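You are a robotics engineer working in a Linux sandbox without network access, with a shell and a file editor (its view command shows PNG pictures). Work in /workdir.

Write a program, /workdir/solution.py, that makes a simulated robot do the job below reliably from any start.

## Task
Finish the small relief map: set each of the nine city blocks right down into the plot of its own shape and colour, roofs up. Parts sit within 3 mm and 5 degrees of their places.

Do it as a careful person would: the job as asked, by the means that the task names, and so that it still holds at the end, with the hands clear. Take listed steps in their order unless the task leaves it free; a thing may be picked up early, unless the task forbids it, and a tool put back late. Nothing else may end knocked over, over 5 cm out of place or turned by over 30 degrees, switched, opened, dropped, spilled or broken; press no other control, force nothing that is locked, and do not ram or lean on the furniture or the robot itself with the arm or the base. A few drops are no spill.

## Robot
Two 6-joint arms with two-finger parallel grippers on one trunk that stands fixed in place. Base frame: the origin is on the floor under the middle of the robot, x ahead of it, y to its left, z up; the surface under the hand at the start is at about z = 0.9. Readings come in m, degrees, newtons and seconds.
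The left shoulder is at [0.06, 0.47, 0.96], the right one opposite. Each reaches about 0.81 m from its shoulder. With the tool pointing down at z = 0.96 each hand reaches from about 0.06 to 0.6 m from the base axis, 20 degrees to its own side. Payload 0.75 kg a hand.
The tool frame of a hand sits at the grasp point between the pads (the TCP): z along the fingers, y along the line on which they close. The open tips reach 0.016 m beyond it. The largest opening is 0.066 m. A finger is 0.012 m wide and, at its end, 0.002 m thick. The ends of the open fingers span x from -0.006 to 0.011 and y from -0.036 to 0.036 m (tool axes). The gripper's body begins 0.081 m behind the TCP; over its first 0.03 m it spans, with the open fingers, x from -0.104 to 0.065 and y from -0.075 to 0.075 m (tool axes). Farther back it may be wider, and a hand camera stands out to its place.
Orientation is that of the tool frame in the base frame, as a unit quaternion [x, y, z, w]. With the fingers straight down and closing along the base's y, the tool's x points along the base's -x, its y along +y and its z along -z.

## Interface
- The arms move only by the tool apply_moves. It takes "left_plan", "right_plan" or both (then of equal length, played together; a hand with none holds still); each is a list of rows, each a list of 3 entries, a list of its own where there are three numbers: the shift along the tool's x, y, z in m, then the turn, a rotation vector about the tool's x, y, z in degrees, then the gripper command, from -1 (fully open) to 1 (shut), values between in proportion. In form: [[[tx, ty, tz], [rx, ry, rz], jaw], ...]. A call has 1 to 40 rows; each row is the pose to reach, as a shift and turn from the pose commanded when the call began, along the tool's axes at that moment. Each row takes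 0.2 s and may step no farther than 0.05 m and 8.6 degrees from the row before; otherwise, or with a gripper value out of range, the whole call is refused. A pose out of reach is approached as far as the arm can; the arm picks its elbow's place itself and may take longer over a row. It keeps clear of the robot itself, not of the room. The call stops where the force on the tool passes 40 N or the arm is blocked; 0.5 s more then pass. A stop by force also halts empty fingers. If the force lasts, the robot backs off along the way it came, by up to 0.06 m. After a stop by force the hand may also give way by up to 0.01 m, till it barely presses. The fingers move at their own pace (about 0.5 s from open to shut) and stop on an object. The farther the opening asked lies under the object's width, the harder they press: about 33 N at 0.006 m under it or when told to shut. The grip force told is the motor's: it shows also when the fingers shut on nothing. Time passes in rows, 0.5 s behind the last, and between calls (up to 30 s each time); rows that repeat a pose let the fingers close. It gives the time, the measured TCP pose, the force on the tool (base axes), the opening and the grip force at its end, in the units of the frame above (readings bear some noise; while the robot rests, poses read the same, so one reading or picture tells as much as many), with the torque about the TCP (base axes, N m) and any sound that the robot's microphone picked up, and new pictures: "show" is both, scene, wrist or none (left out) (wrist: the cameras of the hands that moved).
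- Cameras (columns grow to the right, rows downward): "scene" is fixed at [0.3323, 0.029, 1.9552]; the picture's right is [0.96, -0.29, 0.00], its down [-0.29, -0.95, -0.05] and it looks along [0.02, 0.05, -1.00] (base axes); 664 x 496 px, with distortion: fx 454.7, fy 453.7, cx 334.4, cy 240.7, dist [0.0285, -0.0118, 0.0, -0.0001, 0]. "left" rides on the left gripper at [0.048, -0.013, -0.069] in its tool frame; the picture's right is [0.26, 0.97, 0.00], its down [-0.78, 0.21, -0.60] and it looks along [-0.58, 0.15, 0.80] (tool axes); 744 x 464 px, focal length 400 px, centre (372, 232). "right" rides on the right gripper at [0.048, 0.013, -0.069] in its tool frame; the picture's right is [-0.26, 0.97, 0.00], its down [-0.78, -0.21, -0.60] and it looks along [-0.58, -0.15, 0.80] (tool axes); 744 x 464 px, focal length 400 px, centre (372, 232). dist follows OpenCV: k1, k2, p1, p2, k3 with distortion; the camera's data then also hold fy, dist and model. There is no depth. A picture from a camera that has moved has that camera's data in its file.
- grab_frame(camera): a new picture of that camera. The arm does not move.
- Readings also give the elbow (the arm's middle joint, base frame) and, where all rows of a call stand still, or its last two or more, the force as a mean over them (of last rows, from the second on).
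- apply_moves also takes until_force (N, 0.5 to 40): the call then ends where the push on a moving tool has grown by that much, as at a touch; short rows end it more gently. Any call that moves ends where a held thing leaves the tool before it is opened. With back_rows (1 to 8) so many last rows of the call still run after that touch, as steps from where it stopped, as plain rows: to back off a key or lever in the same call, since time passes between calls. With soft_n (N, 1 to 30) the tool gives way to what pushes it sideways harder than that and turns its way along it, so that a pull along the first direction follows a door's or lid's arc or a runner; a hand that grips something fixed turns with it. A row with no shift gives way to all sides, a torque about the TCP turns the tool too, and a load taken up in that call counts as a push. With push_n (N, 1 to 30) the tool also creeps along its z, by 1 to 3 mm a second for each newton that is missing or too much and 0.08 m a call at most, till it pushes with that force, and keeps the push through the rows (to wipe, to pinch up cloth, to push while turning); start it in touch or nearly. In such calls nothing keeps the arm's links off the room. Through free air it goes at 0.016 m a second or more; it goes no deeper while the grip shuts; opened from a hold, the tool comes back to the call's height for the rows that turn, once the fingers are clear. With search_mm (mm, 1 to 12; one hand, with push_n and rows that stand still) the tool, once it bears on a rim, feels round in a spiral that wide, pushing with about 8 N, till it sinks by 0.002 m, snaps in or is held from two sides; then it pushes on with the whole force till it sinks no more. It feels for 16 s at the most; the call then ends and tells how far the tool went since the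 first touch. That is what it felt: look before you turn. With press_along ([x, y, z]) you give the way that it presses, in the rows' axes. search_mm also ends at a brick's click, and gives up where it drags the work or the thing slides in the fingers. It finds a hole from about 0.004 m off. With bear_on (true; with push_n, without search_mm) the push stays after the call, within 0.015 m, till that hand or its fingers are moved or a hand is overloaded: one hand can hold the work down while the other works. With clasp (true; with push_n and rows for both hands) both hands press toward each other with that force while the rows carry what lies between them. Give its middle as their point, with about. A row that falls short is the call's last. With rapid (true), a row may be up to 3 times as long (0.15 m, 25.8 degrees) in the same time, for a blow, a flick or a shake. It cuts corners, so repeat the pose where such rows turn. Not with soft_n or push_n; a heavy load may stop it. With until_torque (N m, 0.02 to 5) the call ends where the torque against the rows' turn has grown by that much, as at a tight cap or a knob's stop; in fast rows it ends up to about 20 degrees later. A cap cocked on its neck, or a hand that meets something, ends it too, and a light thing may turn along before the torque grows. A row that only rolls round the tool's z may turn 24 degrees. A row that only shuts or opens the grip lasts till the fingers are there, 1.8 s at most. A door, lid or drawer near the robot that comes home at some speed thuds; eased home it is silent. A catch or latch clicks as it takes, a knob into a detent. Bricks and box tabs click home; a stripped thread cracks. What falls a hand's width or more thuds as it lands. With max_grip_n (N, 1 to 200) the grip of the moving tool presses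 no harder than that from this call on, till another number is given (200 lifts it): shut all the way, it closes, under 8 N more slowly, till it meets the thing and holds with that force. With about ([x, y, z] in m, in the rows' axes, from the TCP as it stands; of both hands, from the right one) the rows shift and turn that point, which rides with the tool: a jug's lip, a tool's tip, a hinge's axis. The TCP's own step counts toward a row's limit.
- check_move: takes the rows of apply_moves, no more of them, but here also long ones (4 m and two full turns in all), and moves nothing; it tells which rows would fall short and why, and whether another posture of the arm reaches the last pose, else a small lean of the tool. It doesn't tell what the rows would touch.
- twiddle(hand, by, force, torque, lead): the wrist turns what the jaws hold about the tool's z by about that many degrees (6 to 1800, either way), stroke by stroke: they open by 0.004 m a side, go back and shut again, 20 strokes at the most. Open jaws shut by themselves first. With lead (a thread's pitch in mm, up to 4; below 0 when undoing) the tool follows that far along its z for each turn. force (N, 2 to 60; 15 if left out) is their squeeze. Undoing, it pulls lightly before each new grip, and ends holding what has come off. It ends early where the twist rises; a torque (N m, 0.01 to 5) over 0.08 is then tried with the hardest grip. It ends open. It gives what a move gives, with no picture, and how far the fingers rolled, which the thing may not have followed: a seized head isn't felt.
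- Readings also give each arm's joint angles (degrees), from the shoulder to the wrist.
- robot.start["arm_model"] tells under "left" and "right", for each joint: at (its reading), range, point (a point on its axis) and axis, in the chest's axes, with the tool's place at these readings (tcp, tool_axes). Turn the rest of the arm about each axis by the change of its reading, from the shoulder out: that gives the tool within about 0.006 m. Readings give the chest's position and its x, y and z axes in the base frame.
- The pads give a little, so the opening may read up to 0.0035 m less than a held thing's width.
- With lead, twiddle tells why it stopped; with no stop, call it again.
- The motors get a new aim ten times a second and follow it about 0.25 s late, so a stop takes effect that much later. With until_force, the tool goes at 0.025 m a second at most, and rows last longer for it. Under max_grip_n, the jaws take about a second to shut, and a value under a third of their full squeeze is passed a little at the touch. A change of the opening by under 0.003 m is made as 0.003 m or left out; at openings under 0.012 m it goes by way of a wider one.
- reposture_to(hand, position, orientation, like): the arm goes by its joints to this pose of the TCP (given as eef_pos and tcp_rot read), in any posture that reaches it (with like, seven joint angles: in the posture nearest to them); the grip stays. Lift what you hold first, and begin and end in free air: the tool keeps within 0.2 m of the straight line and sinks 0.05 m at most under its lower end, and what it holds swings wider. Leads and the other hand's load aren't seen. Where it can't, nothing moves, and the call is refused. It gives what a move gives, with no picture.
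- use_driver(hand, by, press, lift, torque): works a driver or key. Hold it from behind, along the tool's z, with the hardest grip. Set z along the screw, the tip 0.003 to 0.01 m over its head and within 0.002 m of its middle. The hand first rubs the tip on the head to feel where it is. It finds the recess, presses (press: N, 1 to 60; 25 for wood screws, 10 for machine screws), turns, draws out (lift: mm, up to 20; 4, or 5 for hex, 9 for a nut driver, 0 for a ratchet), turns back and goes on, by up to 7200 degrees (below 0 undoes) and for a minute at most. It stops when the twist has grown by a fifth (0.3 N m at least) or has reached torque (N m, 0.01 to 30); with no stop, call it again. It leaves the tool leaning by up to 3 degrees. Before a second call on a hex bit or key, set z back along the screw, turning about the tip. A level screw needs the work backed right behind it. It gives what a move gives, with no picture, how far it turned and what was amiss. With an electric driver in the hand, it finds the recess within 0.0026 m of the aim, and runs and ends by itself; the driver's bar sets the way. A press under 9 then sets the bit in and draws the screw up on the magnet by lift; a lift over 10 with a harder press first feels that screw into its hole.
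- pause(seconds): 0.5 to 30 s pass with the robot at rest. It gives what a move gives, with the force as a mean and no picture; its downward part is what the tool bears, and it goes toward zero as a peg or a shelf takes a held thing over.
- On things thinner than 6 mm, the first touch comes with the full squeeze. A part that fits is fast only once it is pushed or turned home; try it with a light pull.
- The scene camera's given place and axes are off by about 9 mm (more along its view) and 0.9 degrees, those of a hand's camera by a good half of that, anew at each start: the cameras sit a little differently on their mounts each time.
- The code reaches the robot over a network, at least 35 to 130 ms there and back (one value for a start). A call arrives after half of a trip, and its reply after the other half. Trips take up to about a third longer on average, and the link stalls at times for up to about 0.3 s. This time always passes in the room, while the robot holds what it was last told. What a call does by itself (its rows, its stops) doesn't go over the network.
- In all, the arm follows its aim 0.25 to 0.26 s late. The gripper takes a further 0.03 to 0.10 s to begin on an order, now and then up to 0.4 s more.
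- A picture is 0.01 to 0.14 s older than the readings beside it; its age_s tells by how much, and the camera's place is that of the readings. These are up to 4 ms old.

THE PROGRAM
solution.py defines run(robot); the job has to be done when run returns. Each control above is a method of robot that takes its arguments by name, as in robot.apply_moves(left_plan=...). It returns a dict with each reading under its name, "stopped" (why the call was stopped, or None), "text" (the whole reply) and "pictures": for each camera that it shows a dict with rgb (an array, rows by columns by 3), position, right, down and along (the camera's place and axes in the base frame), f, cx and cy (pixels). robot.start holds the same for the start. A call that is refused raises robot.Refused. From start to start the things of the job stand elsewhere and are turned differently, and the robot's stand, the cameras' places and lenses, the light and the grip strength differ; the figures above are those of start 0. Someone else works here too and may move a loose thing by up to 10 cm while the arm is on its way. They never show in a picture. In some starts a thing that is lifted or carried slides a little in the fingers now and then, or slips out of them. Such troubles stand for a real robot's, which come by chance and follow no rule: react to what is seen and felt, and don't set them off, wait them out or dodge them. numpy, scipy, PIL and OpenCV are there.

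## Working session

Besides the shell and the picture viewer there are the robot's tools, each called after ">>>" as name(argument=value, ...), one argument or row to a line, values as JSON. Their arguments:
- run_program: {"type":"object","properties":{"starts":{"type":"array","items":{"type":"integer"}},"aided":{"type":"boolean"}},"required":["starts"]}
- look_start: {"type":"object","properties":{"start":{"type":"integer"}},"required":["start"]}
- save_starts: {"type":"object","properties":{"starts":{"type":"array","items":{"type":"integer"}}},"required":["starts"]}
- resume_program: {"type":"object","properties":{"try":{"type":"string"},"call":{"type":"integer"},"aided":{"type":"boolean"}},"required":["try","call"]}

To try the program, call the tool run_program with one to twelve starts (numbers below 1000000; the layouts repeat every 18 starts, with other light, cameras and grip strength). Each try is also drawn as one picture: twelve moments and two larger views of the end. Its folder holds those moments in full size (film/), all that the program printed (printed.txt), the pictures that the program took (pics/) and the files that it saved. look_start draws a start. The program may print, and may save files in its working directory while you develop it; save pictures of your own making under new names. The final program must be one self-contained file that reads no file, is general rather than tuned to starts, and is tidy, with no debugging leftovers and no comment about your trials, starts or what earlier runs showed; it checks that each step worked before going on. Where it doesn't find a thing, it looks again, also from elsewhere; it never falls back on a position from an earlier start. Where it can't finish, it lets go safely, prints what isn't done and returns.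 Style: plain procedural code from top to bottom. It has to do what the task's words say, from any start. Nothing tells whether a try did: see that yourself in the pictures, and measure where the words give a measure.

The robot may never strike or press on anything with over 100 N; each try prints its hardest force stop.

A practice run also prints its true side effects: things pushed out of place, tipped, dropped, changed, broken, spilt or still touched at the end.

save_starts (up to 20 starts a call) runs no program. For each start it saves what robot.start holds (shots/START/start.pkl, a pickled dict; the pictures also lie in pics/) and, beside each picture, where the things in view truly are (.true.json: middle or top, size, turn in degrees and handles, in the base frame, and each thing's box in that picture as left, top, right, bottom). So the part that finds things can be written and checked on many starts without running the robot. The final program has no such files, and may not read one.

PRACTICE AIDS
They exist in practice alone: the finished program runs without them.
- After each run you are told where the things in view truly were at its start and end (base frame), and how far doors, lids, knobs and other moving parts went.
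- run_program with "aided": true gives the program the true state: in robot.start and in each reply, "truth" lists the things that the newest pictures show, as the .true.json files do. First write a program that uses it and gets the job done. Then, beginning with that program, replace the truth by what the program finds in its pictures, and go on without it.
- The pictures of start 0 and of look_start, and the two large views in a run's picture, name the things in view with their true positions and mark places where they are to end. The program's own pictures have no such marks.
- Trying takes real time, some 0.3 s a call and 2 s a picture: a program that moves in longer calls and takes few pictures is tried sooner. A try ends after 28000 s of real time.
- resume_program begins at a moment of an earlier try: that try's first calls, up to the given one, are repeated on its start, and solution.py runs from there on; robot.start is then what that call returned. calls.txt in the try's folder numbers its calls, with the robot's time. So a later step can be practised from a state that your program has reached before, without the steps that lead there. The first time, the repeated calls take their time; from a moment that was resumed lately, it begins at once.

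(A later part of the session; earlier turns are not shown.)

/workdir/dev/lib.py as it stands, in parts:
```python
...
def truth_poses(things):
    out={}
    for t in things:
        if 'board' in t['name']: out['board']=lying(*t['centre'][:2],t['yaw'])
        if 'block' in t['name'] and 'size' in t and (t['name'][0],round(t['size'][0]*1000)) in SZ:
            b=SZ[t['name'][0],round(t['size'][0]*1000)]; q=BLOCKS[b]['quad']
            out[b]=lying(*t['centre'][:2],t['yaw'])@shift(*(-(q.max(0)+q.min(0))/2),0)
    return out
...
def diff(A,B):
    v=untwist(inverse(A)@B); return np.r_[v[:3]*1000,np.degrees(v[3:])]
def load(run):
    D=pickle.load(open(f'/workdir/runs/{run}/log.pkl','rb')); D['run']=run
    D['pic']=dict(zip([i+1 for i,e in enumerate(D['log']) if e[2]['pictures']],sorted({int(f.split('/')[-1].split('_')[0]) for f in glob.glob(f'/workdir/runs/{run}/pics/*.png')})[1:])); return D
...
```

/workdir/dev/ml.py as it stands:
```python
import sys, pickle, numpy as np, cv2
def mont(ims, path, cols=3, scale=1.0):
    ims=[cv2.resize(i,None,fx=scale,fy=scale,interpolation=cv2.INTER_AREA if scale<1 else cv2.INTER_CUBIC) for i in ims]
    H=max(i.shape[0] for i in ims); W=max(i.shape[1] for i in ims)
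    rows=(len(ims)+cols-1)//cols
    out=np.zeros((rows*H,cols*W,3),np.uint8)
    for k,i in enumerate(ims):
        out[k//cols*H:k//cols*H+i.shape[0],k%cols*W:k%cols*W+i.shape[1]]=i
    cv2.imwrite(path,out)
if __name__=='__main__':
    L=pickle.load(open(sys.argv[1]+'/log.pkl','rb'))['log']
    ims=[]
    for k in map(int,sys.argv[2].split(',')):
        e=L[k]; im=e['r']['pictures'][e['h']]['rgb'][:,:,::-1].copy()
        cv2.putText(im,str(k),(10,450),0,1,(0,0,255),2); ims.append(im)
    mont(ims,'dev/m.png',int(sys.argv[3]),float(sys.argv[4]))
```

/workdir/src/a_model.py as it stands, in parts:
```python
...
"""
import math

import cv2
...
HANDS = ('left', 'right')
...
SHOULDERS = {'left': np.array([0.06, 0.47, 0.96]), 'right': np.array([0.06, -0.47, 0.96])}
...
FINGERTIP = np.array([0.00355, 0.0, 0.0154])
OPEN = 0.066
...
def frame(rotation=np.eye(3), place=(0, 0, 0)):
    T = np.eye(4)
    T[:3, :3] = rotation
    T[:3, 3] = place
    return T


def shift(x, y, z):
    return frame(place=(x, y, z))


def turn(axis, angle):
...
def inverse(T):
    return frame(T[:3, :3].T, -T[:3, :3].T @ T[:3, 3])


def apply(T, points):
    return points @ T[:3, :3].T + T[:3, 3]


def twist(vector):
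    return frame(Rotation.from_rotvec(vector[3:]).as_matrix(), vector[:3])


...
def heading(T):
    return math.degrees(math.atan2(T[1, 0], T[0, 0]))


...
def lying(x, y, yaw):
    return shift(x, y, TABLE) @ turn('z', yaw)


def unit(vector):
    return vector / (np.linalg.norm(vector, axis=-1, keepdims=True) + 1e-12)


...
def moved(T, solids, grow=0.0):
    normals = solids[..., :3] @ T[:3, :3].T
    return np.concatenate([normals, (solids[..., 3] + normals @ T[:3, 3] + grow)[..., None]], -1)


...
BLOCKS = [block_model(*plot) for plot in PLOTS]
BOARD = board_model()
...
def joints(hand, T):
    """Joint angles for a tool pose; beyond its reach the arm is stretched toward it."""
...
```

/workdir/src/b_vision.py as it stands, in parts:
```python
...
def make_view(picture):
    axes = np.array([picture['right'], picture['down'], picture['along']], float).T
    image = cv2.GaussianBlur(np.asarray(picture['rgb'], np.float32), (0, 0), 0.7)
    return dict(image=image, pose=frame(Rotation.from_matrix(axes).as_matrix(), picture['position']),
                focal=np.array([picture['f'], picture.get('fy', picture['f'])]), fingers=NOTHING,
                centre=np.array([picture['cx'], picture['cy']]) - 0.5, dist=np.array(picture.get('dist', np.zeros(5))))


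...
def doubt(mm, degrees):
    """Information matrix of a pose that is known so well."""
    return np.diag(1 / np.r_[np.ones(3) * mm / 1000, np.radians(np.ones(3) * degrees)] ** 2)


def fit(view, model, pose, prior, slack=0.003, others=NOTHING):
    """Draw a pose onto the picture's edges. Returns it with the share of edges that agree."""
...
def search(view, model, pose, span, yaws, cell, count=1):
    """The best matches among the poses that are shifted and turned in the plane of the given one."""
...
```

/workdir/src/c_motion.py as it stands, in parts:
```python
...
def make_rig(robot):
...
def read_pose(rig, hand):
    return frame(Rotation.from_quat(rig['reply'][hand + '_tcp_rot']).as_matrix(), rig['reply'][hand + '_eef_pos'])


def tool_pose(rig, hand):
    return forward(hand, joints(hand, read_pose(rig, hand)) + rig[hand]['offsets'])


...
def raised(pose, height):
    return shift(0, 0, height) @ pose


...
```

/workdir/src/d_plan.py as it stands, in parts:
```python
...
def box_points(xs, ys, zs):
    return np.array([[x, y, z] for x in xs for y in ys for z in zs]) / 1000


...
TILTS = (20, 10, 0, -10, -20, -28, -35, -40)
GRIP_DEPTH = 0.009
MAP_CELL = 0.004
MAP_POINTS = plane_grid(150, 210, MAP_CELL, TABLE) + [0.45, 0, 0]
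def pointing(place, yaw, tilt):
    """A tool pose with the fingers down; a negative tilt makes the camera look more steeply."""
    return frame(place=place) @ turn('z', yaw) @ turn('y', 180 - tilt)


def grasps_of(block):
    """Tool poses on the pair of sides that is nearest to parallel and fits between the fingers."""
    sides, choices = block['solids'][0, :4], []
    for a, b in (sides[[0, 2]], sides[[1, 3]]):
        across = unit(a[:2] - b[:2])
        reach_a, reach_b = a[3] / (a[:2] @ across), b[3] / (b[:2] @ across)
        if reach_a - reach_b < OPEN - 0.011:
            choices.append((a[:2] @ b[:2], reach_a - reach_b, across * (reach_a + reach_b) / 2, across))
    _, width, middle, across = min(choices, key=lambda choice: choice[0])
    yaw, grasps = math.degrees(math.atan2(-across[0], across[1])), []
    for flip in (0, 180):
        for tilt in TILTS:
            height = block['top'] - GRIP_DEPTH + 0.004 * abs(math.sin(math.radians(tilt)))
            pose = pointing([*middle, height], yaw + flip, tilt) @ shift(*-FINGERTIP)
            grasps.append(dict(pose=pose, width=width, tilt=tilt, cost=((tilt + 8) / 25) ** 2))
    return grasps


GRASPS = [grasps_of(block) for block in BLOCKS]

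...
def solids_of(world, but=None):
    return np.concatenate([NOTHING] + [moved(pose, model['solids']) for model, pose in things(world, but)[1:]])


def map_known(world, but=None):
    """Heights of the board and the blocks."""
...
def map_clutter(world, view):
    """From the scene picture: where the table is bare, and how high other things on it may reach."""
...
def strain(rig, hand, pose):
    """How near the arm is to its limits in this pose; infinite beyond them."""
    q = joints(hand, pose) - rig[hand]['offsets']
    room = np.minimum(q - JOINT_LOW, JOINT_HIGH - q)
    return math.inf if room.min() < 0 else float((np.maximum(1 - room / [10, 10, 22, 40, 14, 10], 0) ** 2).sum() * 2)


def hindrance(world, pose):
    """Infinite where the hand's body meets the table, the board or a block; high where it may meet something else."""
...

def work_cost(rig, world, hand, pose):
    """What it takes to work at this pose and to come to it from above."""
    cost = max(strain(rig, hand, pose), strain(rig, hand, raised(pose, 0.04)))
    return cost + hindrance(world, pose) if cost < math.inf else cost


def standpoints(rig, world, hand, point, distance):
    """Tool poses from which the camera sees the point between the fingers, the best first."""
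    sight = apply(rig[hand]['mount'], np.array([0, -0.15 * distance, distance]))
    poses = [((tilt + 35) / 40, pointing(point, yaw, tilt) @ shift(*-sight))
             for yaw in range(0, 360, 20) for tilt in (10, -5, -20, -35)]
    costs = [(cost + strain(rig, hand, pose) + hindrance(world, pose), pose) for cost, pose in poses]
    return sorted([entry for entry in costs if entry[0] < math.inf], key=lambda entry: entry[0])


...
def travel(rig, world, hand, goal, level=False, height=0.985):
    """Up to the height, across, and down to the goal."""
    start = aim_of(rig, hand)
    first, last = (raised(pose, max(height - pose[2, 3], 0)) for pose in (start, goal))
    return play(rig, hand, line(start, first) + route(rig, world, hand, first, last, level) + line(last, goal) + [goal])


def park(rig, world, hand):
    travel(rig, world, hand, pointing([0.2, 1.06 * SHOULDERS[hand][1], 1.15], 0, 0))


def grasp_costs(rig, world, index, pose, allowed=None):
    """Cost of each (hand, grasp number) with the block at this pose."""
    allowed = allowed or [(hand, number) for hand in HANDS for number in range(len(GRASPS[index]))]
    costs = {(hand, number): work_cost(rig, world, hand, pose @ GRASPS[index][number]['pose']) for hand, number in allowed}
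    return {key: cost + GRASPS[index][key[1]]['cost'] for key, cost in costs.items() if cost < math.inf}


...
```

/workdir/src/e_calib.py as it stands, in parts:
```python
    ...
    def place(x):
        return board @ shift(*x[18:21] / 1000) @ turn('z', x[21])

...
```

View /workdir/dev/m.png

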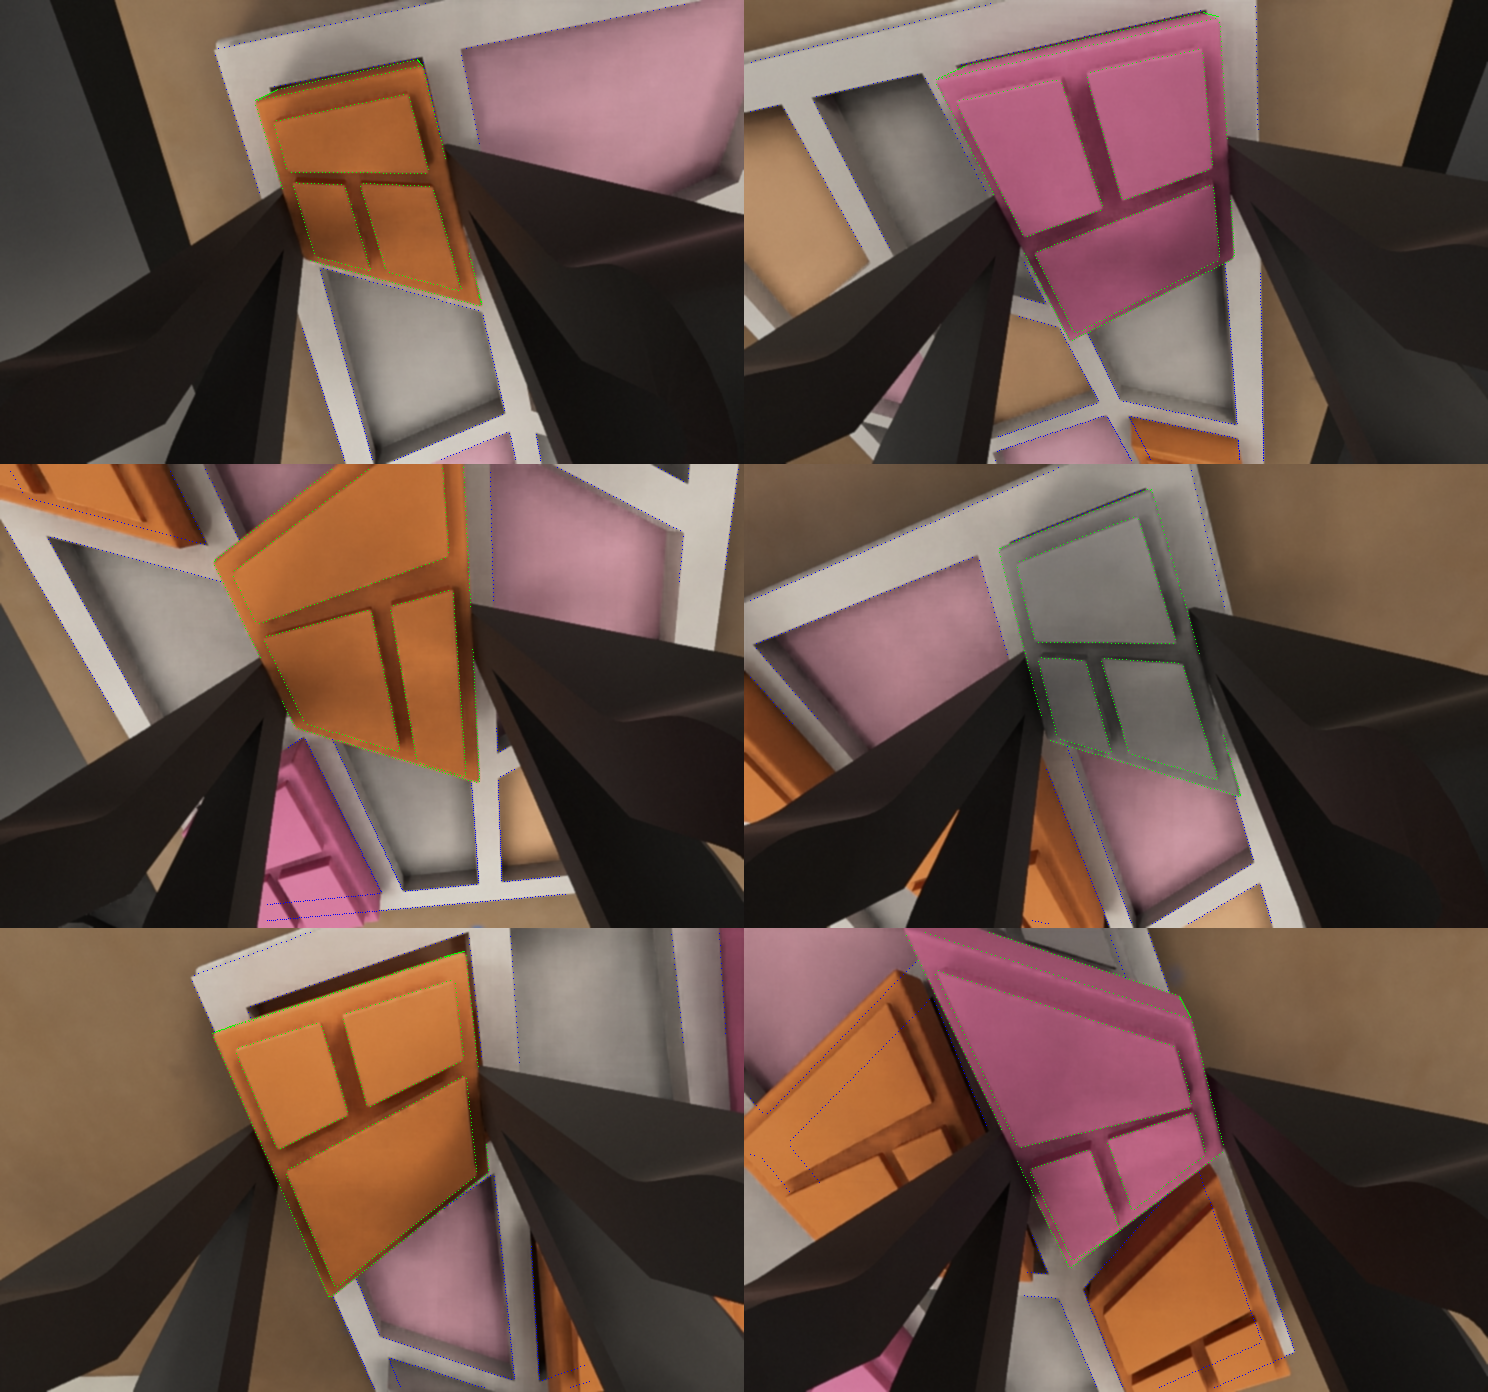

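```bash
cd /workdir; cat > dev/t2.py <<'EOF'
exec(open('/workdir/dev/lib.py').read())
D=load('007_start7')
class R: pass
rb=R(); rb.start=D['start']; rig=make_rig(rb)
cmd={h:rig[h]['command'] for h in HANDS}; last={h:joints(h,cmd[h]) for h in HANDS}
for n,(name,kw,r) in enumerate(D['log'][:81],1):
    if name!='apply_moves': continue
    h='left' if 'left_plan' in kw else 'right'; rows=kw[h+'_plan']; rig['reply']=r
    T=lambda row: twist(np.r_[row[0],np.radians(row[1])])
    c0=cmd[h]; qs=np.array([joints(h,c0)]+[joints(h,c0@T(row)) for row in rows]); cmd[h]=c0@T(rows[-1])
    q=joints(h,read_pose(rig,h)); flag=''
    if r['stopped'] or 'out of reach' in r['text'] or 'push_n' in kw: cmd[h]=read_pose(rig,h); flag='RESET'
    if h=='right' and (len(rows)>1 or n%3==0): print(n,len(rows),'dcmd',qs[-1]-qs[max(len(qs)-5,0)],'moved',q-last[h] if abs(q-last[h]).max()<9 else '','lead',qs[-1]-q,flag)
    last[h]=q
EOF
python dev/t2.py | sed 's/  */ /g'
```

```text
2 17 dcmd [-22.14 -1.36 -0.46 0.13 1.7 -22.04] moved lead [ 2.64 0.01 -0.41 -1.38 0.33 1.77] 
16 28 dcmd [ 2.82 2.36 -1.73 -4.19 -4.13 -8.15] moved lead [ 0.18 0.05 -0.04 -0.09 -0.14 -0.55] 
18 40 dcmd [ 8.87 -7. 6.34 -16.09 -15.19 38.92] moved lead [-13.19 -41.33 49.81 29.63 -72.59 175.09] RESET
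20 21 dcmd [-1.45 -1.76 2.48 2.2 -6.81 9.75] moved [-0.83 0.03 -0.01 1.58 -0.02 2.87] lead [-26.14 -2.75 2.29 45.69 -21.44 96.96] RESET
21 1 dcmd [ 0. 0. 0. -0. 0. 0.] moved [ 0.06 -0.05 0.07 -0.12 -0.08 0.03] lead [-0.06 0.05 -0.07 0.12 0.08 -0.03] 
22 24 dcmd [ -5.76 -1.4 2.26 13.55 -6.76 -25.82] moved lead [-0.42 -0.33 -0.02 0.49 -0.07 -1.26] 
24 35 dcmd [ 1.92 -2.21 2.29 -2.51 -2.48 13.66] moved lead [ 0.21 -0.81 0.71 -0.11 -0.38 -0.09] 
26 14 dcmd [-21.07 1.09 -4.78 0.08 5.51 -13.77] moved lead [ 1.3 0.53 -0.96 -0.97 0.23 0.59] 
27 21 dcmd [ 0.89 9.53 -10.09 -0.72 -1.16 -12.14] moved lead [ 0.55 -0.2 -0.51 -0.49 -0.14 -0.48] 
29 2 dcmd [-0.93 0.39 4.31 -0.32 -4.76 0.12] moved [-0.45 0.41 2.97 -0.06 -4.21 -0.01] lead [ 0.09 -0.18 0.74 -0.82 -0.56 -0.24] 
30 3 dcmd [-0.39 0.9 3.61 -0.94 -4.53 0.06] moved [-0.38 0.79 3.86 -0.88 -4.62 -0. ] lead [ 0.08 -0.07 0.49 -0.88 -0.47 -0.18] 
32 3 dcmd [ 0. -0. 0. -0. -0. 0.] moved [-0.01 0.04 0.11 -0.09 -0.24 -0.14] lead [ 0.1 -0.09 0.29 -0.79 -0.17 -0.04] 
33 3 dcmd [ 0. 0. 0. -0. -0. 0.] moved [ 0.03 -0.04 0.07 -0.09 -0.11 0.05] lead [ 0.07 -0.06 0.22 -0.7 -0.06 -0.1 ] 
34 3 dcmd [-0.09 -0.83 -5.72 1. 6.46 -0.89] moved [-0.19 -0. -4.09 0.77 6.04 -0.82] lead [ 0.18 -0.88 -1.41 -0.47 0.36 -0.17] 
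36 32 dcmd [ 4.15 -0.45 2.46 -1.88 -4.68 18.2 ] moved lead [ 0.43 -0.69 0.5 0.16 -0.17 -0.15] 
38 2 dcmd [ 0.07 1.11 2.46 -0.09 -3.26 -0.62] moved [-0.03 0.52 2.16 0.13 -3.24 -0.15] lead [ 0.41 -0.13 0.84 0.19 -0.2 -0.74] 
39 3 dcmd [ 0.41 0.31 1.78 0.27 -1.57 -0.95] moved [ 0.39 -0.01 2.33 0.35 -2.05 -0.97] lead [ 0.42 0.18 0.29 0.11 0.28 -0.73] 
41 3 dcmd [-0. -0. -0. -0. 0. 0.] moved [-0.11 -1.16 4. 1.07 -4.4 -3.3 ] lead [ 0.52 1.28 -3.66 -0.97 4.57 2.55] RESET
42 1 dcmd [ 0. 0. 0. 0. -0. 0.] moved [ 0.01 -0.08 0.11 0. -0.16 0.06] lead [-0.01 0.08 -0.11 -0. 0.16 -0.06] 
43 3 dcmd [ 0. 0. 0. 0. -0. -0.] moved [-0.25 -0.15 0.24 0.34 0.23 -0.78] lead [ 0.24 0.23 -0.36 -0.34 -0.07 0.72] 
44 3 dcmd [-0.24 -2.4 -4.48 -0.17 6.99 0.48] moved [-0.16 -0.65 -3.11 -0.92 7.86 1. ] lead [ 0.16 -1.52 -1.72 0.41 -0.94 0.19] 
45 1 dcmd [ 0. 0. 0. 0. -0. -0.] moved [-0. 0.01 -0.07 -0.01 0.06 0.01] lead [ 0.16 -1.53 -1.65 0.42 -1. 0.18] 
46 19 dcmd [ -2.73 -1.15 3.63 -2.96 -2.23 -15.79] moved lead [ 0.2 -1.09 -0.41 0.79 -0.77 -0.36] 
48 2 dcmd [-0.81 0.62 4.17 -0. -4.58 -1.13] moved [-0.79 0.01 4.02 -0.1 -4.7 -1.13] lead [ 0.21 -0.53 -0.22 0.87 -0.76 -0.33] 
49 3 dcmd [ 0.21 0.55 3.55 0.9 -5.6 -0.41] moved [-0.02 0.1 3.74 0.57 -5.16 -0.22] lead [ 0.44 -0.08 -0.41 1.2 -1.2 -0.52] 
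50 2 dcmd [ 0.19 0.41 -0.21 0.25 -0.35 -0.1 ] moved [ 0.04 0.4 0.13 0.26 -0.46 -0.34] lead [ 0.6 -0.07 -0.75 1.19 -1.08 -0.28] 
51 2 dcmd [ 0.16 0.1 -0.32 0.03 0.02 0.18] moved [ 0.03 0.26 -0.06 -0.05 0.05 0.04] lead [ 0.74 -0.23 -1.01 1.27 -1.11 -0.14] 
52 2 dcmd [ 0.14 -0.11 -0.27 0.06 -0.02 0.15] moved [ 0.01 0. -0.04 0.33 -0.17 -0. ] lead [ 0.87 -0.35 -1.24 1. -0.97 0.02] 
53 2 dcmd [ 0.14 -0.11 -0.24 -0.2 0.11 0.15] moved [ 0.08 0.06 -0.21 -0. 0.14 -0.02] lead [ 0.92 -0.52 -1.27 0.81 -1. 0.19] 
54 2 dcmd [ 0.08 -0.16 -0.07 -0.2 -0. 0.17] moved [-0.01 -0.04 0.01 -0. 0.03 -0. ] lead [ 1.01 -0.64 -1.34 0.61 -1.04 0.37] 
55 2 dcmd [ 0.08 -0.13 -0.07 -0.2 -0.03 0.18] moved [ 0.26 -0.11 0.04 -0.58 -0.27 0.02] lead [ 0.83 -0.66 -1.46 1. -0.8 0.53] 
56 2 dcmd [-0.14 -0.04 -0.12 0.27 0.19 0.17] moved [-0.06 0.12 -0.27 0.4 0.28 -0.08] lead [ 0.74 -0.82 -1.32 0.86 -0.89 0.77] 
57 1 dcmd [ 0. -0. 0. 0. -0. -0.] moved [ 0. -0.06 0.05 -0.04 -0.21 0.23] lead [ 0.74 -0.76 -1.37 0.9 -0.68 0.54] 
58 3 dcmd [ 0. 0. 0. 0. -0. -0.] moved [ 0. 0.01 -0.09 -0.07 0.21 0.15] lead [ 0.74 -0.78 -1.28 0.97 -0.89 0.38] 
59 3 dcmd [ 0. -0. 0. -0. -0. -0.] moved [ 0.03 -0.06 0.03 -0.03 -0.09 0.03] lead [ 0.72 -0.72 -1.31 1. -0.8 0.35] 
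60 2 dcmd [-0.85 -2. -2.53 -0.92 7.46 -0.47] moved [-0.09 -1.51 -2.49 -0.63 7.47 -0.04] lead [-0.04 -1.21 -1.35 0.71 -0.81 -0.08] 
62 14 dcmd [ 2.44 1.37 -0.55 -0.24 -2.35 -10.36] moved lead [ 0.46 -0.27 -0.94 0.56 -1.21 -0.39] 
63 1 dcmd [ 0. -0. 0. -0. -0. 0.] moved [ 0. -0.12 0.14 -0. -0.25 -0.16] lead [ 0.46 -0.15 -1.09 0.56 -0.96 -0.23] 
64 3 dcmd [ 0.08 6.35 -4.45 -0.32 6.23 -0.5 ] moved [ 0.06 6.51 -3.78 -0.14 5.66 -0.54] lead [ 0.48 -0.31 -1.75 0.39 -0.39 -0.19] 
65 3 dcmd [ 0.47 0.08 -0.7 0.36 -1.82 -0.06] moved [ 0.39 0.1 -0.42 0.19 -1.64 -0.19] lead [ 0.56 -0.33 -2.04 0.55 -0.56 -0.05] 
66 2 dcmd [ 0.07 0.03 -0.29 0.13 -0.13 0.11] moved [ 0.02 0.04 -0.65 0.02 0.15 0.01] lead [ 0.61 -0.35 -1.69 0.67 -0.84 0.05] 
67 2 dcmd [ 0.05 -0.01 0.23 0.12 -0.24 0.1 ] moved [ 0.08 -0.06 0.03 0.01 -0.09 0. ] lead [ 0.58 -0.29 -1.49 0.78 -0.99 0.15] 
69 3 dcmd [ 0.04 0.42 0.97 0.1 -1.19 0.27] moved [-0.01 0.26 0.48 0.37 -1.43 0.02] lead [ 0.61 -0.14 -0.99 0.51 -0.76 0.4 ] 
70 2 dcmd [ 0.04 0.16 0.36 -0.2 0.19 0.21] moved [ 0.02 0.17 0.43 -0.24 -0.04 0.16] lead [ 0.63 -0.16 -1.06 0.54 -0.53 0.45] 
72 3 dcmd [ 0.25 1.05 -1.48 0.07 0.74 0.34] moved [ 0.11 0.92 -0.43 0.11 0.56 0.07] lead [ 0.76 -0.01 -2.14 0.5 -0.33 0.71] 
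73 2 dcmd [ 0.12 0.1 -0.83 -0.04 0.15 0.22] moved [ 0.07 0.27 -0.78 -0.09 0.39 0.17] lead [ 0.8 -0.18 -2.19 0.54 -0.58 0.76] 
74 2 dcmd [ 0.06 -0.13 -0.19 0.03 -0.17 0.08] moved [ 0.06 0.11 -0.3 0.01 0.19 0.05] lead [ 0.8 -0.42 -2.08 0.57 -0.94 0.79] 
75 2 dcmd [ 0.01 -0.22 0.06 0.03 -0.32 0.04] moved [-0.04 -0.06 -0.1 0.12 -0.41 -0.06] lead [ 0.85 -0.58 -1.93 0.48 -0.85 0.89] 
77 9 dcmd [-0.26 -2.4 3.63 0.22 -4.56 0.12] moved lead [ 0.57 -1.15 -0.76 0.53 -1.03 0.48] 
78 1 dcmd [ 0. 0. 0. -0. -0. 0.] moved [0. 0. 0. 0. 0. 0.] lead [ 0.57 -1.15 -0.76 0.53 -1.03 0.48] 
79 3 dcmd [ 0. 0. 0. -0. -0. 0.] moved [-0.03 -0.14 0.33 -0. -0.19 -0.03] lead [ 0.6 -1.01 -1.09 0.53 -0.84 0.51] 
80 3 dcmd [-0.6 -1.32 -3.9 -0.36 8.14 -1.13] moved [-0.03 -1.06 -3.54 -0.19 8.14 -0.62] lead [ 0.03 -1.27 -1.46 0.36 -0.85 0. ] 
81 1 dcmd [ 0. 0. 0. -0. 0. 0.] moved [-0.01 0.02 -0.09 -0. 0.07 -0.01] lead [ 0.04 -1.29 -1.37 0.36 -0.91 0.01] 
```

```bash
cd /workdir; cat dev/t_scene.py dev/t_plan.py
```

```text
exec(open('/workdir/dev/lib.py').read())
ims=[]
for s in range(18):
    st=pickle.load(open(f'shots/{s}/start.pkl','rb')); tr=truth_poses(json.load(open(f'shots/{s}/pics/000_scene.true.json'))['things'])
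    v=make_view(st['pictures']['scene']); t0=time.time()
    c=search(v,BOARD,lying(0.48,0,0),(0.3,0.5),range(0,360,3),0.003,2)
    T,sup=fit(v,BOARD,c[0][1],doubt([5,5,3],[.3,.3,3]),0.005)
    print(s,'board %.2f %.2f sup %.2f'%(c[0][0],c[1][0],sup),diff(tr['board'],T),'%.1fs'%(time.time()-t0))
    v['pose']=tr['board']@inverse(lying(*T[:2,3],heading(T)))@v['pose']
    im=draw(v,BOARD,tr['board'],z=2); t0=time.time(); line=''
    for b in range(9):
        c=search(v,BLOCKS[b],lying(0.5,0,0),(0.3,0.62),range(0,360,8),0.003,6); res=[]
        for sc,P in c:
            sc2,P=search(v,BLOCKS[b],P,0.008,range(-8,9,4),0.002)[0]
            P,sup=fit(v,BLOCKS[b],P,doubt([3,3,1],[.3,.3,5]),0.003); res.append((sc2,sc,sup,P))
        res.sort(key=lambda r:-r[0]-0.5*r[2])
        d=diff(tr[b],res[0][3]) if b in tr else np.full(6,np.nan)
        ok=np.hypot(d[0],d[1])<12 and abs(d[5])<10
        line+=' %d:%s(%.2f,%.2f|%.2f,%.2f)'%(b,'ok' if ok else 'hid' if b not in tr else 'BAD',res[0][0],res[0][2],res[1][0],res[1][2])
        draw(v,BLOCKS[b],res[0][3],im,(0,255,0) if ok else (0,0,255),z=2)
    print(line,'%.1fs'%(time.time()-t0)); ims.append(im)
mont(ims[:4],'dev/m.png',2,0.7)
exec(open('/workdir/dev/lib.py').read())
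class R: pass
ims=[]
for s in range(18):
    st=pickle.load(open(f'shots/{s}/start.pkl','rb')); tr=truth_poses(json.load(open(f'shots/{s}/pics/000_scene.true.json'))['things'])
    v=make_view(st['pictures']['scene']); rb=R(); rb.start=st; rig=make_rig(rb)
    c=search(v,BOARD,tr['board'],0.04,range(-4,5,2),0.003); T,sup=fit(v,BOARD,c[0][1],doubt([5,5,3],[.3,.3,3]),0.005)
    v['pose']=tr['board']@inverse(lying(*T[:2,3],heading(T)))@v['pose']
    world=dict(board=tr.pop('board'),loose=tr,seated=set()); map_clutter(world,v); t0=time.time(); line_=''
    ims.append(np.uint8(np.dstack([world['clutter']*1200,world['bare']*80,world['bare']*0]))[::-1].copy())
    n=0
    while world['loose'] and n<20:
        n+=1
        plans={b:plan_block(rig,world,b) for b in world['loose']}
        b=min(plans,key=lambda b:plans[b][0]); cost,h,g,stop=plans[b]
        if h is None: line_+=' FAIL '+str(list(plans)); break
        line_+=' %d%s%d(%.1f)%s'%(b,h[0].upper(),g['tilt'],cost,'' if stop is None else '->(%.2f,%.2f)'%tuple(stop[:2,3]))
        if stop is None: world['seated'].add(b); del world['loose'][b]
        else: world['loose'][b]=stop
    print(s,'%.0fs'%(time.time()-t0),line_,flush=True)
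mont(ims,'dev/m.png',6,0.9)
```

```bash
cd /workdir; cat > dev/t2.py <<'EOF'
exec(open('/workdir/dev/lib.py').read())
for i,block in enumerate(BLOCKS):
    sides=block['solids'][0,:4]; s=''
    for k in (0,1):
        a,b=sides[[k,k+2]]; across=unit(a[:2]-b[:2]); wedge=math.degrees(math.acos(-a[:2]@b[:2])); s+=' | wedge %2.0f'%wedge
        for off in (0,-0.012,0.012):
            st=off*np.array([-across[1],across[0]]); ends=np.array([st+across*(p[3]-p[:2]@st)/(p[:2]@across) for p in (a,b)])
            oth=sides[[1-k,3-k]]; m=(oth[:,3]-ends@oth[:,:2].T).min()
            s+='  w%2.0f m%2.0f'%(1000*np.linalg.norm(ends[0]-ends[1]),m*1000)
    q=block['quad']; 
    ang=[math.degrees(math.acos(unit(q[c-1]-q[c])@unit(q[(c+1)%4]-q[c]))) for c in range(4)]
    h=[1000*abs(np.linalg.det([unit(q[(c+1)%4]-q[c-1]),q[c]-q[c-1]])) for c in range(4)]
    print(i,s,'ang',np.round(ang),'h',np.round(h))
EOF
python dev/t2.py
```

```text
0  | wedge 10  w37 m12  w35 m16  w39 m 2 | wedge 37  w55 m 6  w48 m 5  w63 m-6 ang [100. 117.  53.  90.] h [23. 23. 48. 29.]
1  | wedge  5  w43 m11  w42 m 2  w44 m 3 | wedge 63  w60 m18  w75 m 6  w45 m11 ang [ 58.  59. 117. 127.] h [49. 51. 19. 16.]
2  | wedge  4  w48 m14  w48 m 4  w49 m16 | wedge 27  w57 m16  w52 m 7  w63 m 4 ang [121.  86.  90.  63.] h [25. 36. 41. 50.]
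3  | wedge 16  w61 m13  w64 m12  w57 m 3 | wedge 20  w50 m23  w54 m15  w46 m13 ang [ 83.  77. 119.  81.] h [47. 46. 24. 37.]
4  | wedge 11  w47 m15  w49 m 9  w44 m 6 | wedge 51  w64 m19  w53 m 9  w76 m 8 ang [103. 127.  63.  66.] h [29. 19. 47. 53.]
5  | wedge 10  w33 m14  w36 m 3  w31 m19 | wedge 32  w57 m 3  w64 m-9  w50 m 2 ang [ 52.  96.  94. 117.] h [45. 25. 23. 24.]
6  | wedge  7  w36 m10  w35 m12  w38 m-1 | wedge 27  w46 m 8  w40 m 4  w52 m-5 ang [ 90. 117.  56.  97.] h [25. 21. 44. 27.]
7  | wedge  6  w43 m16  w42 m 6  w45 m 9 | wedge 51  w63 m18  w75 m 6  w52 m 9 ang [ 63.  66. 107. 124.] h [46. 49. 26. 20.]
8  | wedge  6  w51 m21  w50 m10  w52 m18 | wedge 24  w63 m20  w58 m 9  w68 m 9 ang [114.  90.  84.  73.] h [28. 38. 46. 47.]
```

```bash
cd /workdir; cat > dev/t_lash.py <<'EOF'
exec(open('/workdir/dev/lib.py').read())
class R: pass
def series(run):
    D=load(run); rb=R(); rb.start=D['start']; rig=make_rig(rb)
    cmd={h:rig[h]['command'] for h in HANDS}; last={h:joints(h,cmd[h]) for h in HANDS}; out={h:[] for h in HANDS}
    for n,(name,kw,r) in enumerate(D['log'],1):
        if name!='apply_moves': continue
        h='left' if 'left_plan' in kw else 'right'; rows=kw[h+'_plan']; rig['reply']=r
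        T=lambda row: twist(np.r_[row[0],np.radians(row[1])])
        c0=cmd[h]; qs=np.array([joints(h,c0)]+[joints(h,c0@T(row)) for row in rows]); cmd[h]=c0@T(rows[-1])
        q=joints(h,read_pose(rig,h)); bad=bool(r['stopped'] or 'out of reach' in r['text'] or 'push_n' in kw)
        if bad: cmd[h]=read_pose(rig,h)
        out[h].append((np.diff(qs,axis=0),q-last[h],bad)); last[h]=q
    return out
for run in sys.argv[1:]:
  for h,S in series(run).items():
    if len(S)<40: continue
    for j in range(6):
        res=[]
        for d in np.arange(0,1.3,0.05):
            s=0; e=[]; skip=0
            for dq,mv,bad in S:
                pred=0
                for x in dq[:,j]:
                    s2=np.clip(s+x,-d,d); pred+=x-(s2-s); s=s2
                skip=3 if bad or len(dq)>12 else skip-1
                if skip<2 and np.abs(dq).max()>1e-3: e.append(mv[j]-pred)
            res.append((np.sqrt(np.mean(np.square(e))),d))
        print(run,h,j,'rms none %.2f best %.2f d %.2f'%(res[0][0],*min(res)),len(e))
EOF
python dev/t_lash.py 007_start7
```

```text
007_start7 right 0 rms none 0.21 best 0.17 d 0.20 87
007_start7 right 1 rms none 0.52 best 0.25 d 0.60 87
007_start7 right 2 rms none 0.52 best 0.35 d 0.55 87
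007_start7 right 3 rms none 0.25 best 0.23 d 0.10 87
007_start7 right 4 rms none 0.28 best 0.27 d 0.05 87
007_start7 right 5 rms none 0.37 best 0.29 d 0.30 87
```

```bash
cd /workdir; python - <<'EOF'
import re
s=open('src/d_plan.py').read()
a=s.index('def grasps_of(block):'); b=s.index('GRASPS = [')
s=s[:a]+'''def pinches_of(block):
    """(wedge angle, offset, width, middle, yaw) of the places where the fingers can close on two opposite sides."""
    sides, pinches = block['solids'][0, :4], []
    for first in (0, 1):
        pair, others = sides[first::2], sides[1 - first::2]
        across, wedge = unit(pair[0, :2] - pair[1, :2]), math.degrees(math.acos(-pair[0, :2] @ pair[1, :2]))
        for offset in (0, -0.012, 0.012):
            start = offset * np.array([-across[1], across[0]])
            ends = start + np.outer((pair[:, 3] - pair[:, :2] @ start) / (pair[:, :2] @ across), across)
            width, margin = np.linalg.norm(ends[0] - ends[1]), (others[:, 3] - ends @ others[:, :2].T).min()
            if wedge < 38 and width < OPEN - 0.008 and margin > 0.005:
                pinches.append((wedge, abs(offset), width, ends.mean(0), math.degrees(math.atan2(-across[0], across[1]))))
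    return sorted(pinches, key=lambda pinch: pinch[0] + 1000 * pinch[1])


def grasps_of(block):
    """Tool poses in the block's frame. The rough ones only serve to fetch a block from an awkward place."""
    grasps = []
    for rank, (wedge, offset, width, middle, yaw) in enumerate(pinches_of(block)):
        for flip, tilt, roll in itertools.product((0, 180), TILTS, (0, -12, 12, -20, 20)):
            rough = bool(rank or roll)
            if (rough and tilt not in (10, -10, -28, -40)) or (roll and offset):
                continue
            height = block['top'] - GRIP_DEPTH + 0.004 * abs(math.sin(math.radians(tilt))) + 0.0001 * abs(roll)
            pose = pointing([*middle, height], yaw + flip, tilt) @ shift(0, 0, 0) @ turn('x', roll) @ shift(*-FINGERTIP)
            cost = ((tilt + 8) / 25) ** 2 + rough * (3 + (roll / 10) ** 2 + (wedge / 18) ** 2)
            grasps.append(dict(pose=pose, width=width + 0.0003 * abs(roll), rough=rough, cost=cost))
    return grasps


'''.replace(" @ shift(0, 0, 0)","")+s[b:]
a=s.index('def work_cost('); b=s.index('def standpoints(')
s=s[:a]+'''def above(pose):
    """Where the hand waits before and after working at this pose."""
    return raised(pose, 0.028) @ shift(0, 0, -0.03)


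def work_cost(rig, world, hand, pose):
    cost = max(strain(rig, hand, pose), strain(rig, hand, raised(pose, 0.028)))
    return cost + hindrance(world, pose) if cost < math.inf else cost


def finger_room(solids, pose, width):
    """How much wider than the block the fingers may be at this pose without meeting the solids."""
    for extra in (0.016, 0.012, 0.008, 0.005):
        half = 500 * min(width + extra, OPEN)
        outline = [box_points((-2 - rise / 3, 3.5, 9 + rise / 5), np.outer((-1, 1), (half, half + 2 + rise * 0.43)).flat, (15.4 - rise,))
                   for rise in (0, 8, 16)]
        points = apply(pose, np.concatenate(outline))
        if not (solids[..., :3] @ points.T < solids[..., 3:] + extra / 10).all(1).any():
            return extra
    return 0.0


'''+s[b:]
a=s.index('def grasp_costs(')
s=s[:a]+'''def holds(rig, world, index, pose, grasps):
    """(cost, hand, grasp) of the ways to hold the block at this pose, the cheapest first."""
    found = [(grasp['cost'] + work_cost(rig, world, hand, pose @ grasp['pose']), hand, grasp) for hand in HANDS for grasp in grasps]
    return sorted([entry for entry in found if entry[0] < math.inf], key=lambda entry: entry[0])


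def best_stop(rig, world, index, picks, places):
    """(cost, pick, pose) of the best place on the table to put the block down and take it anew for its plot."""
    free = cv2.distanceTransform(np.uint8(world['bare'] & (world['known'] == 0)), cv2.DIST_L2, 5) * MAP_CELL
    room = free[::4, ::4] - np.linalg.norm(BLOCKS[index]['quad'], axis=1).max()
    spots, room = MAP_POINTS[::4, ::4][room > 0.008], room[room > 0.008]
    best = (math.inf, None, None)
    for hands in sorted({(pick[1], place[1]) for pick in picks for place in places}):
        first, second = ([entry for entry in entries if entry[1] == hand][:5] for entries, hand in zip((picks, places), hands))
        if first[0][0] + second[0][0] > best[0]:
            continue
        reach = np.max([np.abs(np.linalg.norm(spots[:, :2] - SHOULDERS[hand][:2], axis=1) - 0.43) for hand in hands], 0)
        way = np.linalg.norm(spots[:, :2] - world['board'][:2, 3], axis=1)
        for (x, y, _), yaw in itertools.product(spots[np.argsort(reach + 0.2 * way + 3 * np.maximum(0.025 - room, 0))[:8]], range(0, 360, 20)):
            pose = lying(x, y, yaw)
            ahead = min(cost + work_cost(rig, world, hand, pose @ grasp['pose']) for cost, hand, grasp in second)
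            for pick in first if ahead < best[0] else []:
                cost = ahead + pick[0] + work_cost(rig, world, pick[1], pose @ pick[2]['pose'])
                best = min(best, (cost, pick, pose), key=lambda entry: entry[0])
    return best


def places_of(rig, world, index):
    return holds(rig, world, index, world['board'] @ BLOCKS[index]['seat'], [grasp for grasp in GRASPS[index] if not grasp['rough']])


def plan_block(rig, world, index):
    """(cost, hand, grasp, whether that grasp goes straight to the plot) for the next carry of a block."""
    map_known(world, but=index)
    pose, seat, picks = world['loose'][index], world['board'] @ BLOCKS[index]['seat'], []
    solids = np.concatenate([solids_of(world, index), moved(world['board'], BOARD['solids'])])
    for cost, hand, grasp in holds(rig, world, index, pose, GRASPS[index]):
        room = finger_room(solids, pose @ grasp['pose'], grasp['width'])
        picks.append((cost + 100 * (0.016 - room) + 12 * (room == 0) + 2 * world['failed'].count((index, hand, id(grasp))), hand, grasp))
    picks.sort(key=lambda entry: entry[0])
    best = min([(cost + work_cost(rig, world, hand, seat @ grasp['pose']), hand, grasp, True) for cost, hand, grasp in picks
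                if not grasp['rough']] + [(math.inf, None, None, False)], key=lambda entry: entry[0])
    places = places_of(rig, world, index)
    if picks and places and best[0] > 4 + picks[0][0] + places[0][0]:
        cost, pick, _ = best_stop(rig, world, index, picks, places)
        if cost + 4 < best[0]:
            best = (cost + 4, pick[1], pick[2], False)
    return best
'''
s=s.replace("""    travel(rig, world, hand, pointing([0.2, 1.06 * SHOULDERS[hand][1], 1.15], 0, 0))
""","""    rest = pointing([0.2, 1.06 * SHOULDERS[hand][1], 1.15], 0, 0)
    if np.linalg.norm((tool_pose(rig, hand) - rest)[:3, 3]) > 0.04:
        travel(rig, world, hand, rest)
""")
open('src/d_plan.py','w').write(s)
s=open('src/a_model.py').read()
s=s.replace('import math\n','import itertools\nimport math\n')
open('src/a_model.py','w').write(s)
EOF
cat > dev/t_plan.py <<'EOF'
exec(open('/workdir/dev/lib.py').read())
class R: pass
print([len(g) for g in GRASPS])
def gname(g):
    P=g['pose']; return '%d/%d%s'%(round(math.degrees(math.asin(P[2,0]))),round(math.degrees(math.asin(P[2,1]))),'r' if g['rough'] else '')
for s in map(int,sys.argv[1:]) if sys.argv[1:] else range(18):
    st=pickle.load(open(f'shots/{s}/start.pkl','rb')); tr=truth_poses(json.load(open(f'shots/{s}/pics/000_scene.true.json'))['things'])
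    v=make_view(st['pictures']['scene']); rb=R(); rb.start=st; rig=make_rig(rb)
    c=search(v,BOARD,tr['board'],0.04,range(-4,5,2),0.003); T,sup=fit(v,BOARD,c[0][1],doubt([5,5,3],[.3,.3,3]),0.005)
    v['pose']=tr['board']@inverse(lying(*T[:2,3],heading(T)))@v['pose']
    world=dict(board=tr.pop('board'),loose=tr,seated=set(),failed=[]); map_clutter(world,v); t0=time.time(); line_=''
    n=0
    while world['loose'] and n<20:
        n+=1
        plans={b:plan_block(rig,world,b) for b in world['loose']}
        b=min(plans,key=lambda b:plans[b][0]); cost,h,g,direct=plans[b]
        if h is None: line_+=' FAIL '+str(list(plans)); break
        stop=None
        if not direct: map_known(world,b); _,_,stop=best_stop(rig,world,b,[(0,h,g)],places_of(rig,world,b))
        line_+=' %d%s%s(%.1f)%s'%(b,h[0].upper(),gname(g),cost,'' if stop is None else '>')
        if stop is None: world['seated'].add(b); del world['loose'][b]
        else: world['loose'][b]=stop
    print(s,'%.0fs'%(time.time()-t0),line_,flush=True)
EOF
(python dev/t_plan.py 0 1 2 3 4 5 6 7 8 > /tmp/a.txt &  python dev/t_plan.py 9 10 11 12 13 14 15 16 17 > /tmp/b.txt; wait); cat /tmp/a.txt /tmp/b.txt
```

```text
[104, 48, 104, 64, 64, 56, 96, 64, 72]
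0 2s  7L10/0(0.0) 8R10/0(0.0) 3L10/0(0.0) 4R20/0(0.2) 1L20/0(0.2) 5L20/0(0.3) 6R28/0(0.6) 2R10/0(4.1)> 2R10/0(0.1) 0R10/0(4.6)> 0L28/0(0.6)
1 3s  8R10/0(0.0) 4R10/0(0.0) 0R10/0(0.0) 2R20/0(0.4) 3L40/0(2.0) 1L10/0(4.0)> 1R10/0(0.0) 5L0/0(4.3)> 5R20/0(0.2) 7L10/12r(8.7)> 7R10/0(0.0) 6R10/-12r(8.7)> 6R10/0(0.0)
2 3s  8R10/0(0.0) 4R10/0(0.0) 0R10/0(0.0) 2R10/0(0.0) 6R35/0(2.7) 1L10/0(4.1)> 1R10/0(0.0) 3L10/0(4.1)> 3R10/0(0.1) 5L0/0(4.2)> 5R10/0(0.1) 7L20/0(4.2)> 7R10/0(0.0)
3 2s  6R10/0(0.0) 0R10/0(0.0) 4R0/0(0.1) 1R0/0(0.1) 8R20/0(0.2) 2R20/0(0.2) 3L10/0(4.0)> 3R10/0(0.0) 7L10/0(4.1)> 7R0/0(0.1) 5L20/0(4.6)> 5R20/0(0.2)
4 2s  8R10/0(0.0) 4R10/0(0.0) 2R10/0(0.0) 0R10/0(0.1) 7L20/0(0.5) 3L28/0(1.1) 1R-10/0(2.1) 5L10/0(4.1)> 5R10/0(0.1) 6R10/-12r(8.6)> 6L10/0(0.0)
5 1s  8R10/0(0.0) 4R10/0(0.0) 2R10/0(0.0) 7L20/0(0.2) 6R20/0(0.3) 3L35/0(1.2) 0R35/0(1.2) 5L10/0(4.0)> 5R10/0(0.0) 1L10/0(4.2)> 1R20/0(0.2)
6 3s  8R10/0(0.0) 4R10/0(0.0) 3L20/0(0.2) 0R28/0(0.6) 6R10/0(3.4) 7L10/0(4.2)> 7L20/0(0.2) 1L10/0(4.7)> 1R28/0(0.7) 2R28/0(5.2)> 2R10/0(0.0) 5L10/0(inf)
7 1s  6R10/0(0.0) 8R10/0(0.0) 4R10/0(0.0) 0R10/0(0.0) 2R10/0(0.0) 1R10/0(0.0) 7L35/0(1.4) 3R40/0(1.6) 5L10/0(4.0)> 5R10/0(0.0)
8 1s  8R10/0(0.0) 4R10/0(0.0) 2R10/0(0.0) 1R20/0(0.3) 0R35/0(1.2) 7L35/0(1.4) 3L10/0(4.0)> 3R10/0(0.0) 5L10/0(4.0)> 5R10/0(0.0) 6R28/0(6.6)
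[104, 48, 104, 64, 64, 56, 96, 64, 72]
9 2s  7L10/0(0.0) 8R10/0(0.0) 3L10/0(0.0) 5L28/0(0.7) 1L28/0(0.7) 4R35/0(1.3) 0R10/0(5.7)> 0L35/0(1.7) 6R28/11r(10.8)> 6R35/0(1.5) 2R28/-11r(11.0)> 2R28/0(0.7)
10 4s  8R10/0(0.0) 4R10/0(0.0) 2R10/0(0.0) 1R28/0(0.6) 0R28/0(1.0) 5L10/0(4.0)> 5R10/0(0.0) 3L10/0(4.2)> 3R20/0(0.2) 7L28/0(5.2)> 7R20/0(0.2) 6R28/-11r(9.5)> 6R10/0(0.0)
11 1s  4R10/0(0.0) 0R10/0(0.0) 2R10/0(0.0) 5L10/0(0.0) 8R20/0(0.2) 7L10/0(0.9) 1L35/0(1.6) 6R35/0(1.8) 3L40/0(2.3)
12 3s  8R10/0(0.0) 4R10/0(0.0) 0R10/0(0.0) 2R28/0(0.7) 3L35/0(1.2) 1L10/0(4.2)> 1R20/0(0.2) 5L10/0(4.2)> 5R20/0(0.2) 7L20/0(4.6)> 7R10/0(0.0) 6R28/0r(10.0)> 6R10/0(0.0)
13 1s  8R10/0(0.0) 4R10/0(0.0) 0R10/0(0.0) 2R10/0(0.0) 6R28/0(0.6) 3L35/0(2.0) 1R20/0(4.0) 5L10/0(4.0)> 5R10/0(0.0) 7L20/0(4.2)> 7R10/0(0.0)
14 1s  8R10/0(0.0) 2R10/0(0.0) 4R10/0(0.1) 7L20/0(0.3) 3L28/0(0.7) 6R28/0(0.8) 0R35/0(1.7) 1L10/0(4.7)> 1R28/0(0.7) 5L10/0(inf)
15 2s  0R10/0(0.0) 2R10/0(0.0) 4R0/0(0.1) 8R28/0(0.6) 1R20/0(1.3) 3L10/0(4.2)> 3R20/0(0.2) 5L10/12r(9.0)> 5R20/0(0.2) 6R28/0r(10.0)> 6R10/0(0.0) 7L40/15r(13.0)> 7R20/0(0.2)
16 1s  8R10/0(0.0) 4R10/0(0.0) 2R10/0(0.0) 6R10/0(0.0) 7L20/0(0.2) 3L20/0(0.3) 0R28/0(0.6) 5L10/0(4.0)> 5R10/0(0.0) 1L10/0(4.2)> 1R20/0(0.2)
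17 1s  6R10/0(0.0) 8R10/0(0.0) 4R10/0(0.0) 0R20/0(0.2) 7L28/0(0.6) 3L28/0(0.6) 2R-20/0(1.3) 1L10/0(4.6)> 1R20/0(0.6) 5L20/0(4.5)> 5R20/0(0.3)
```

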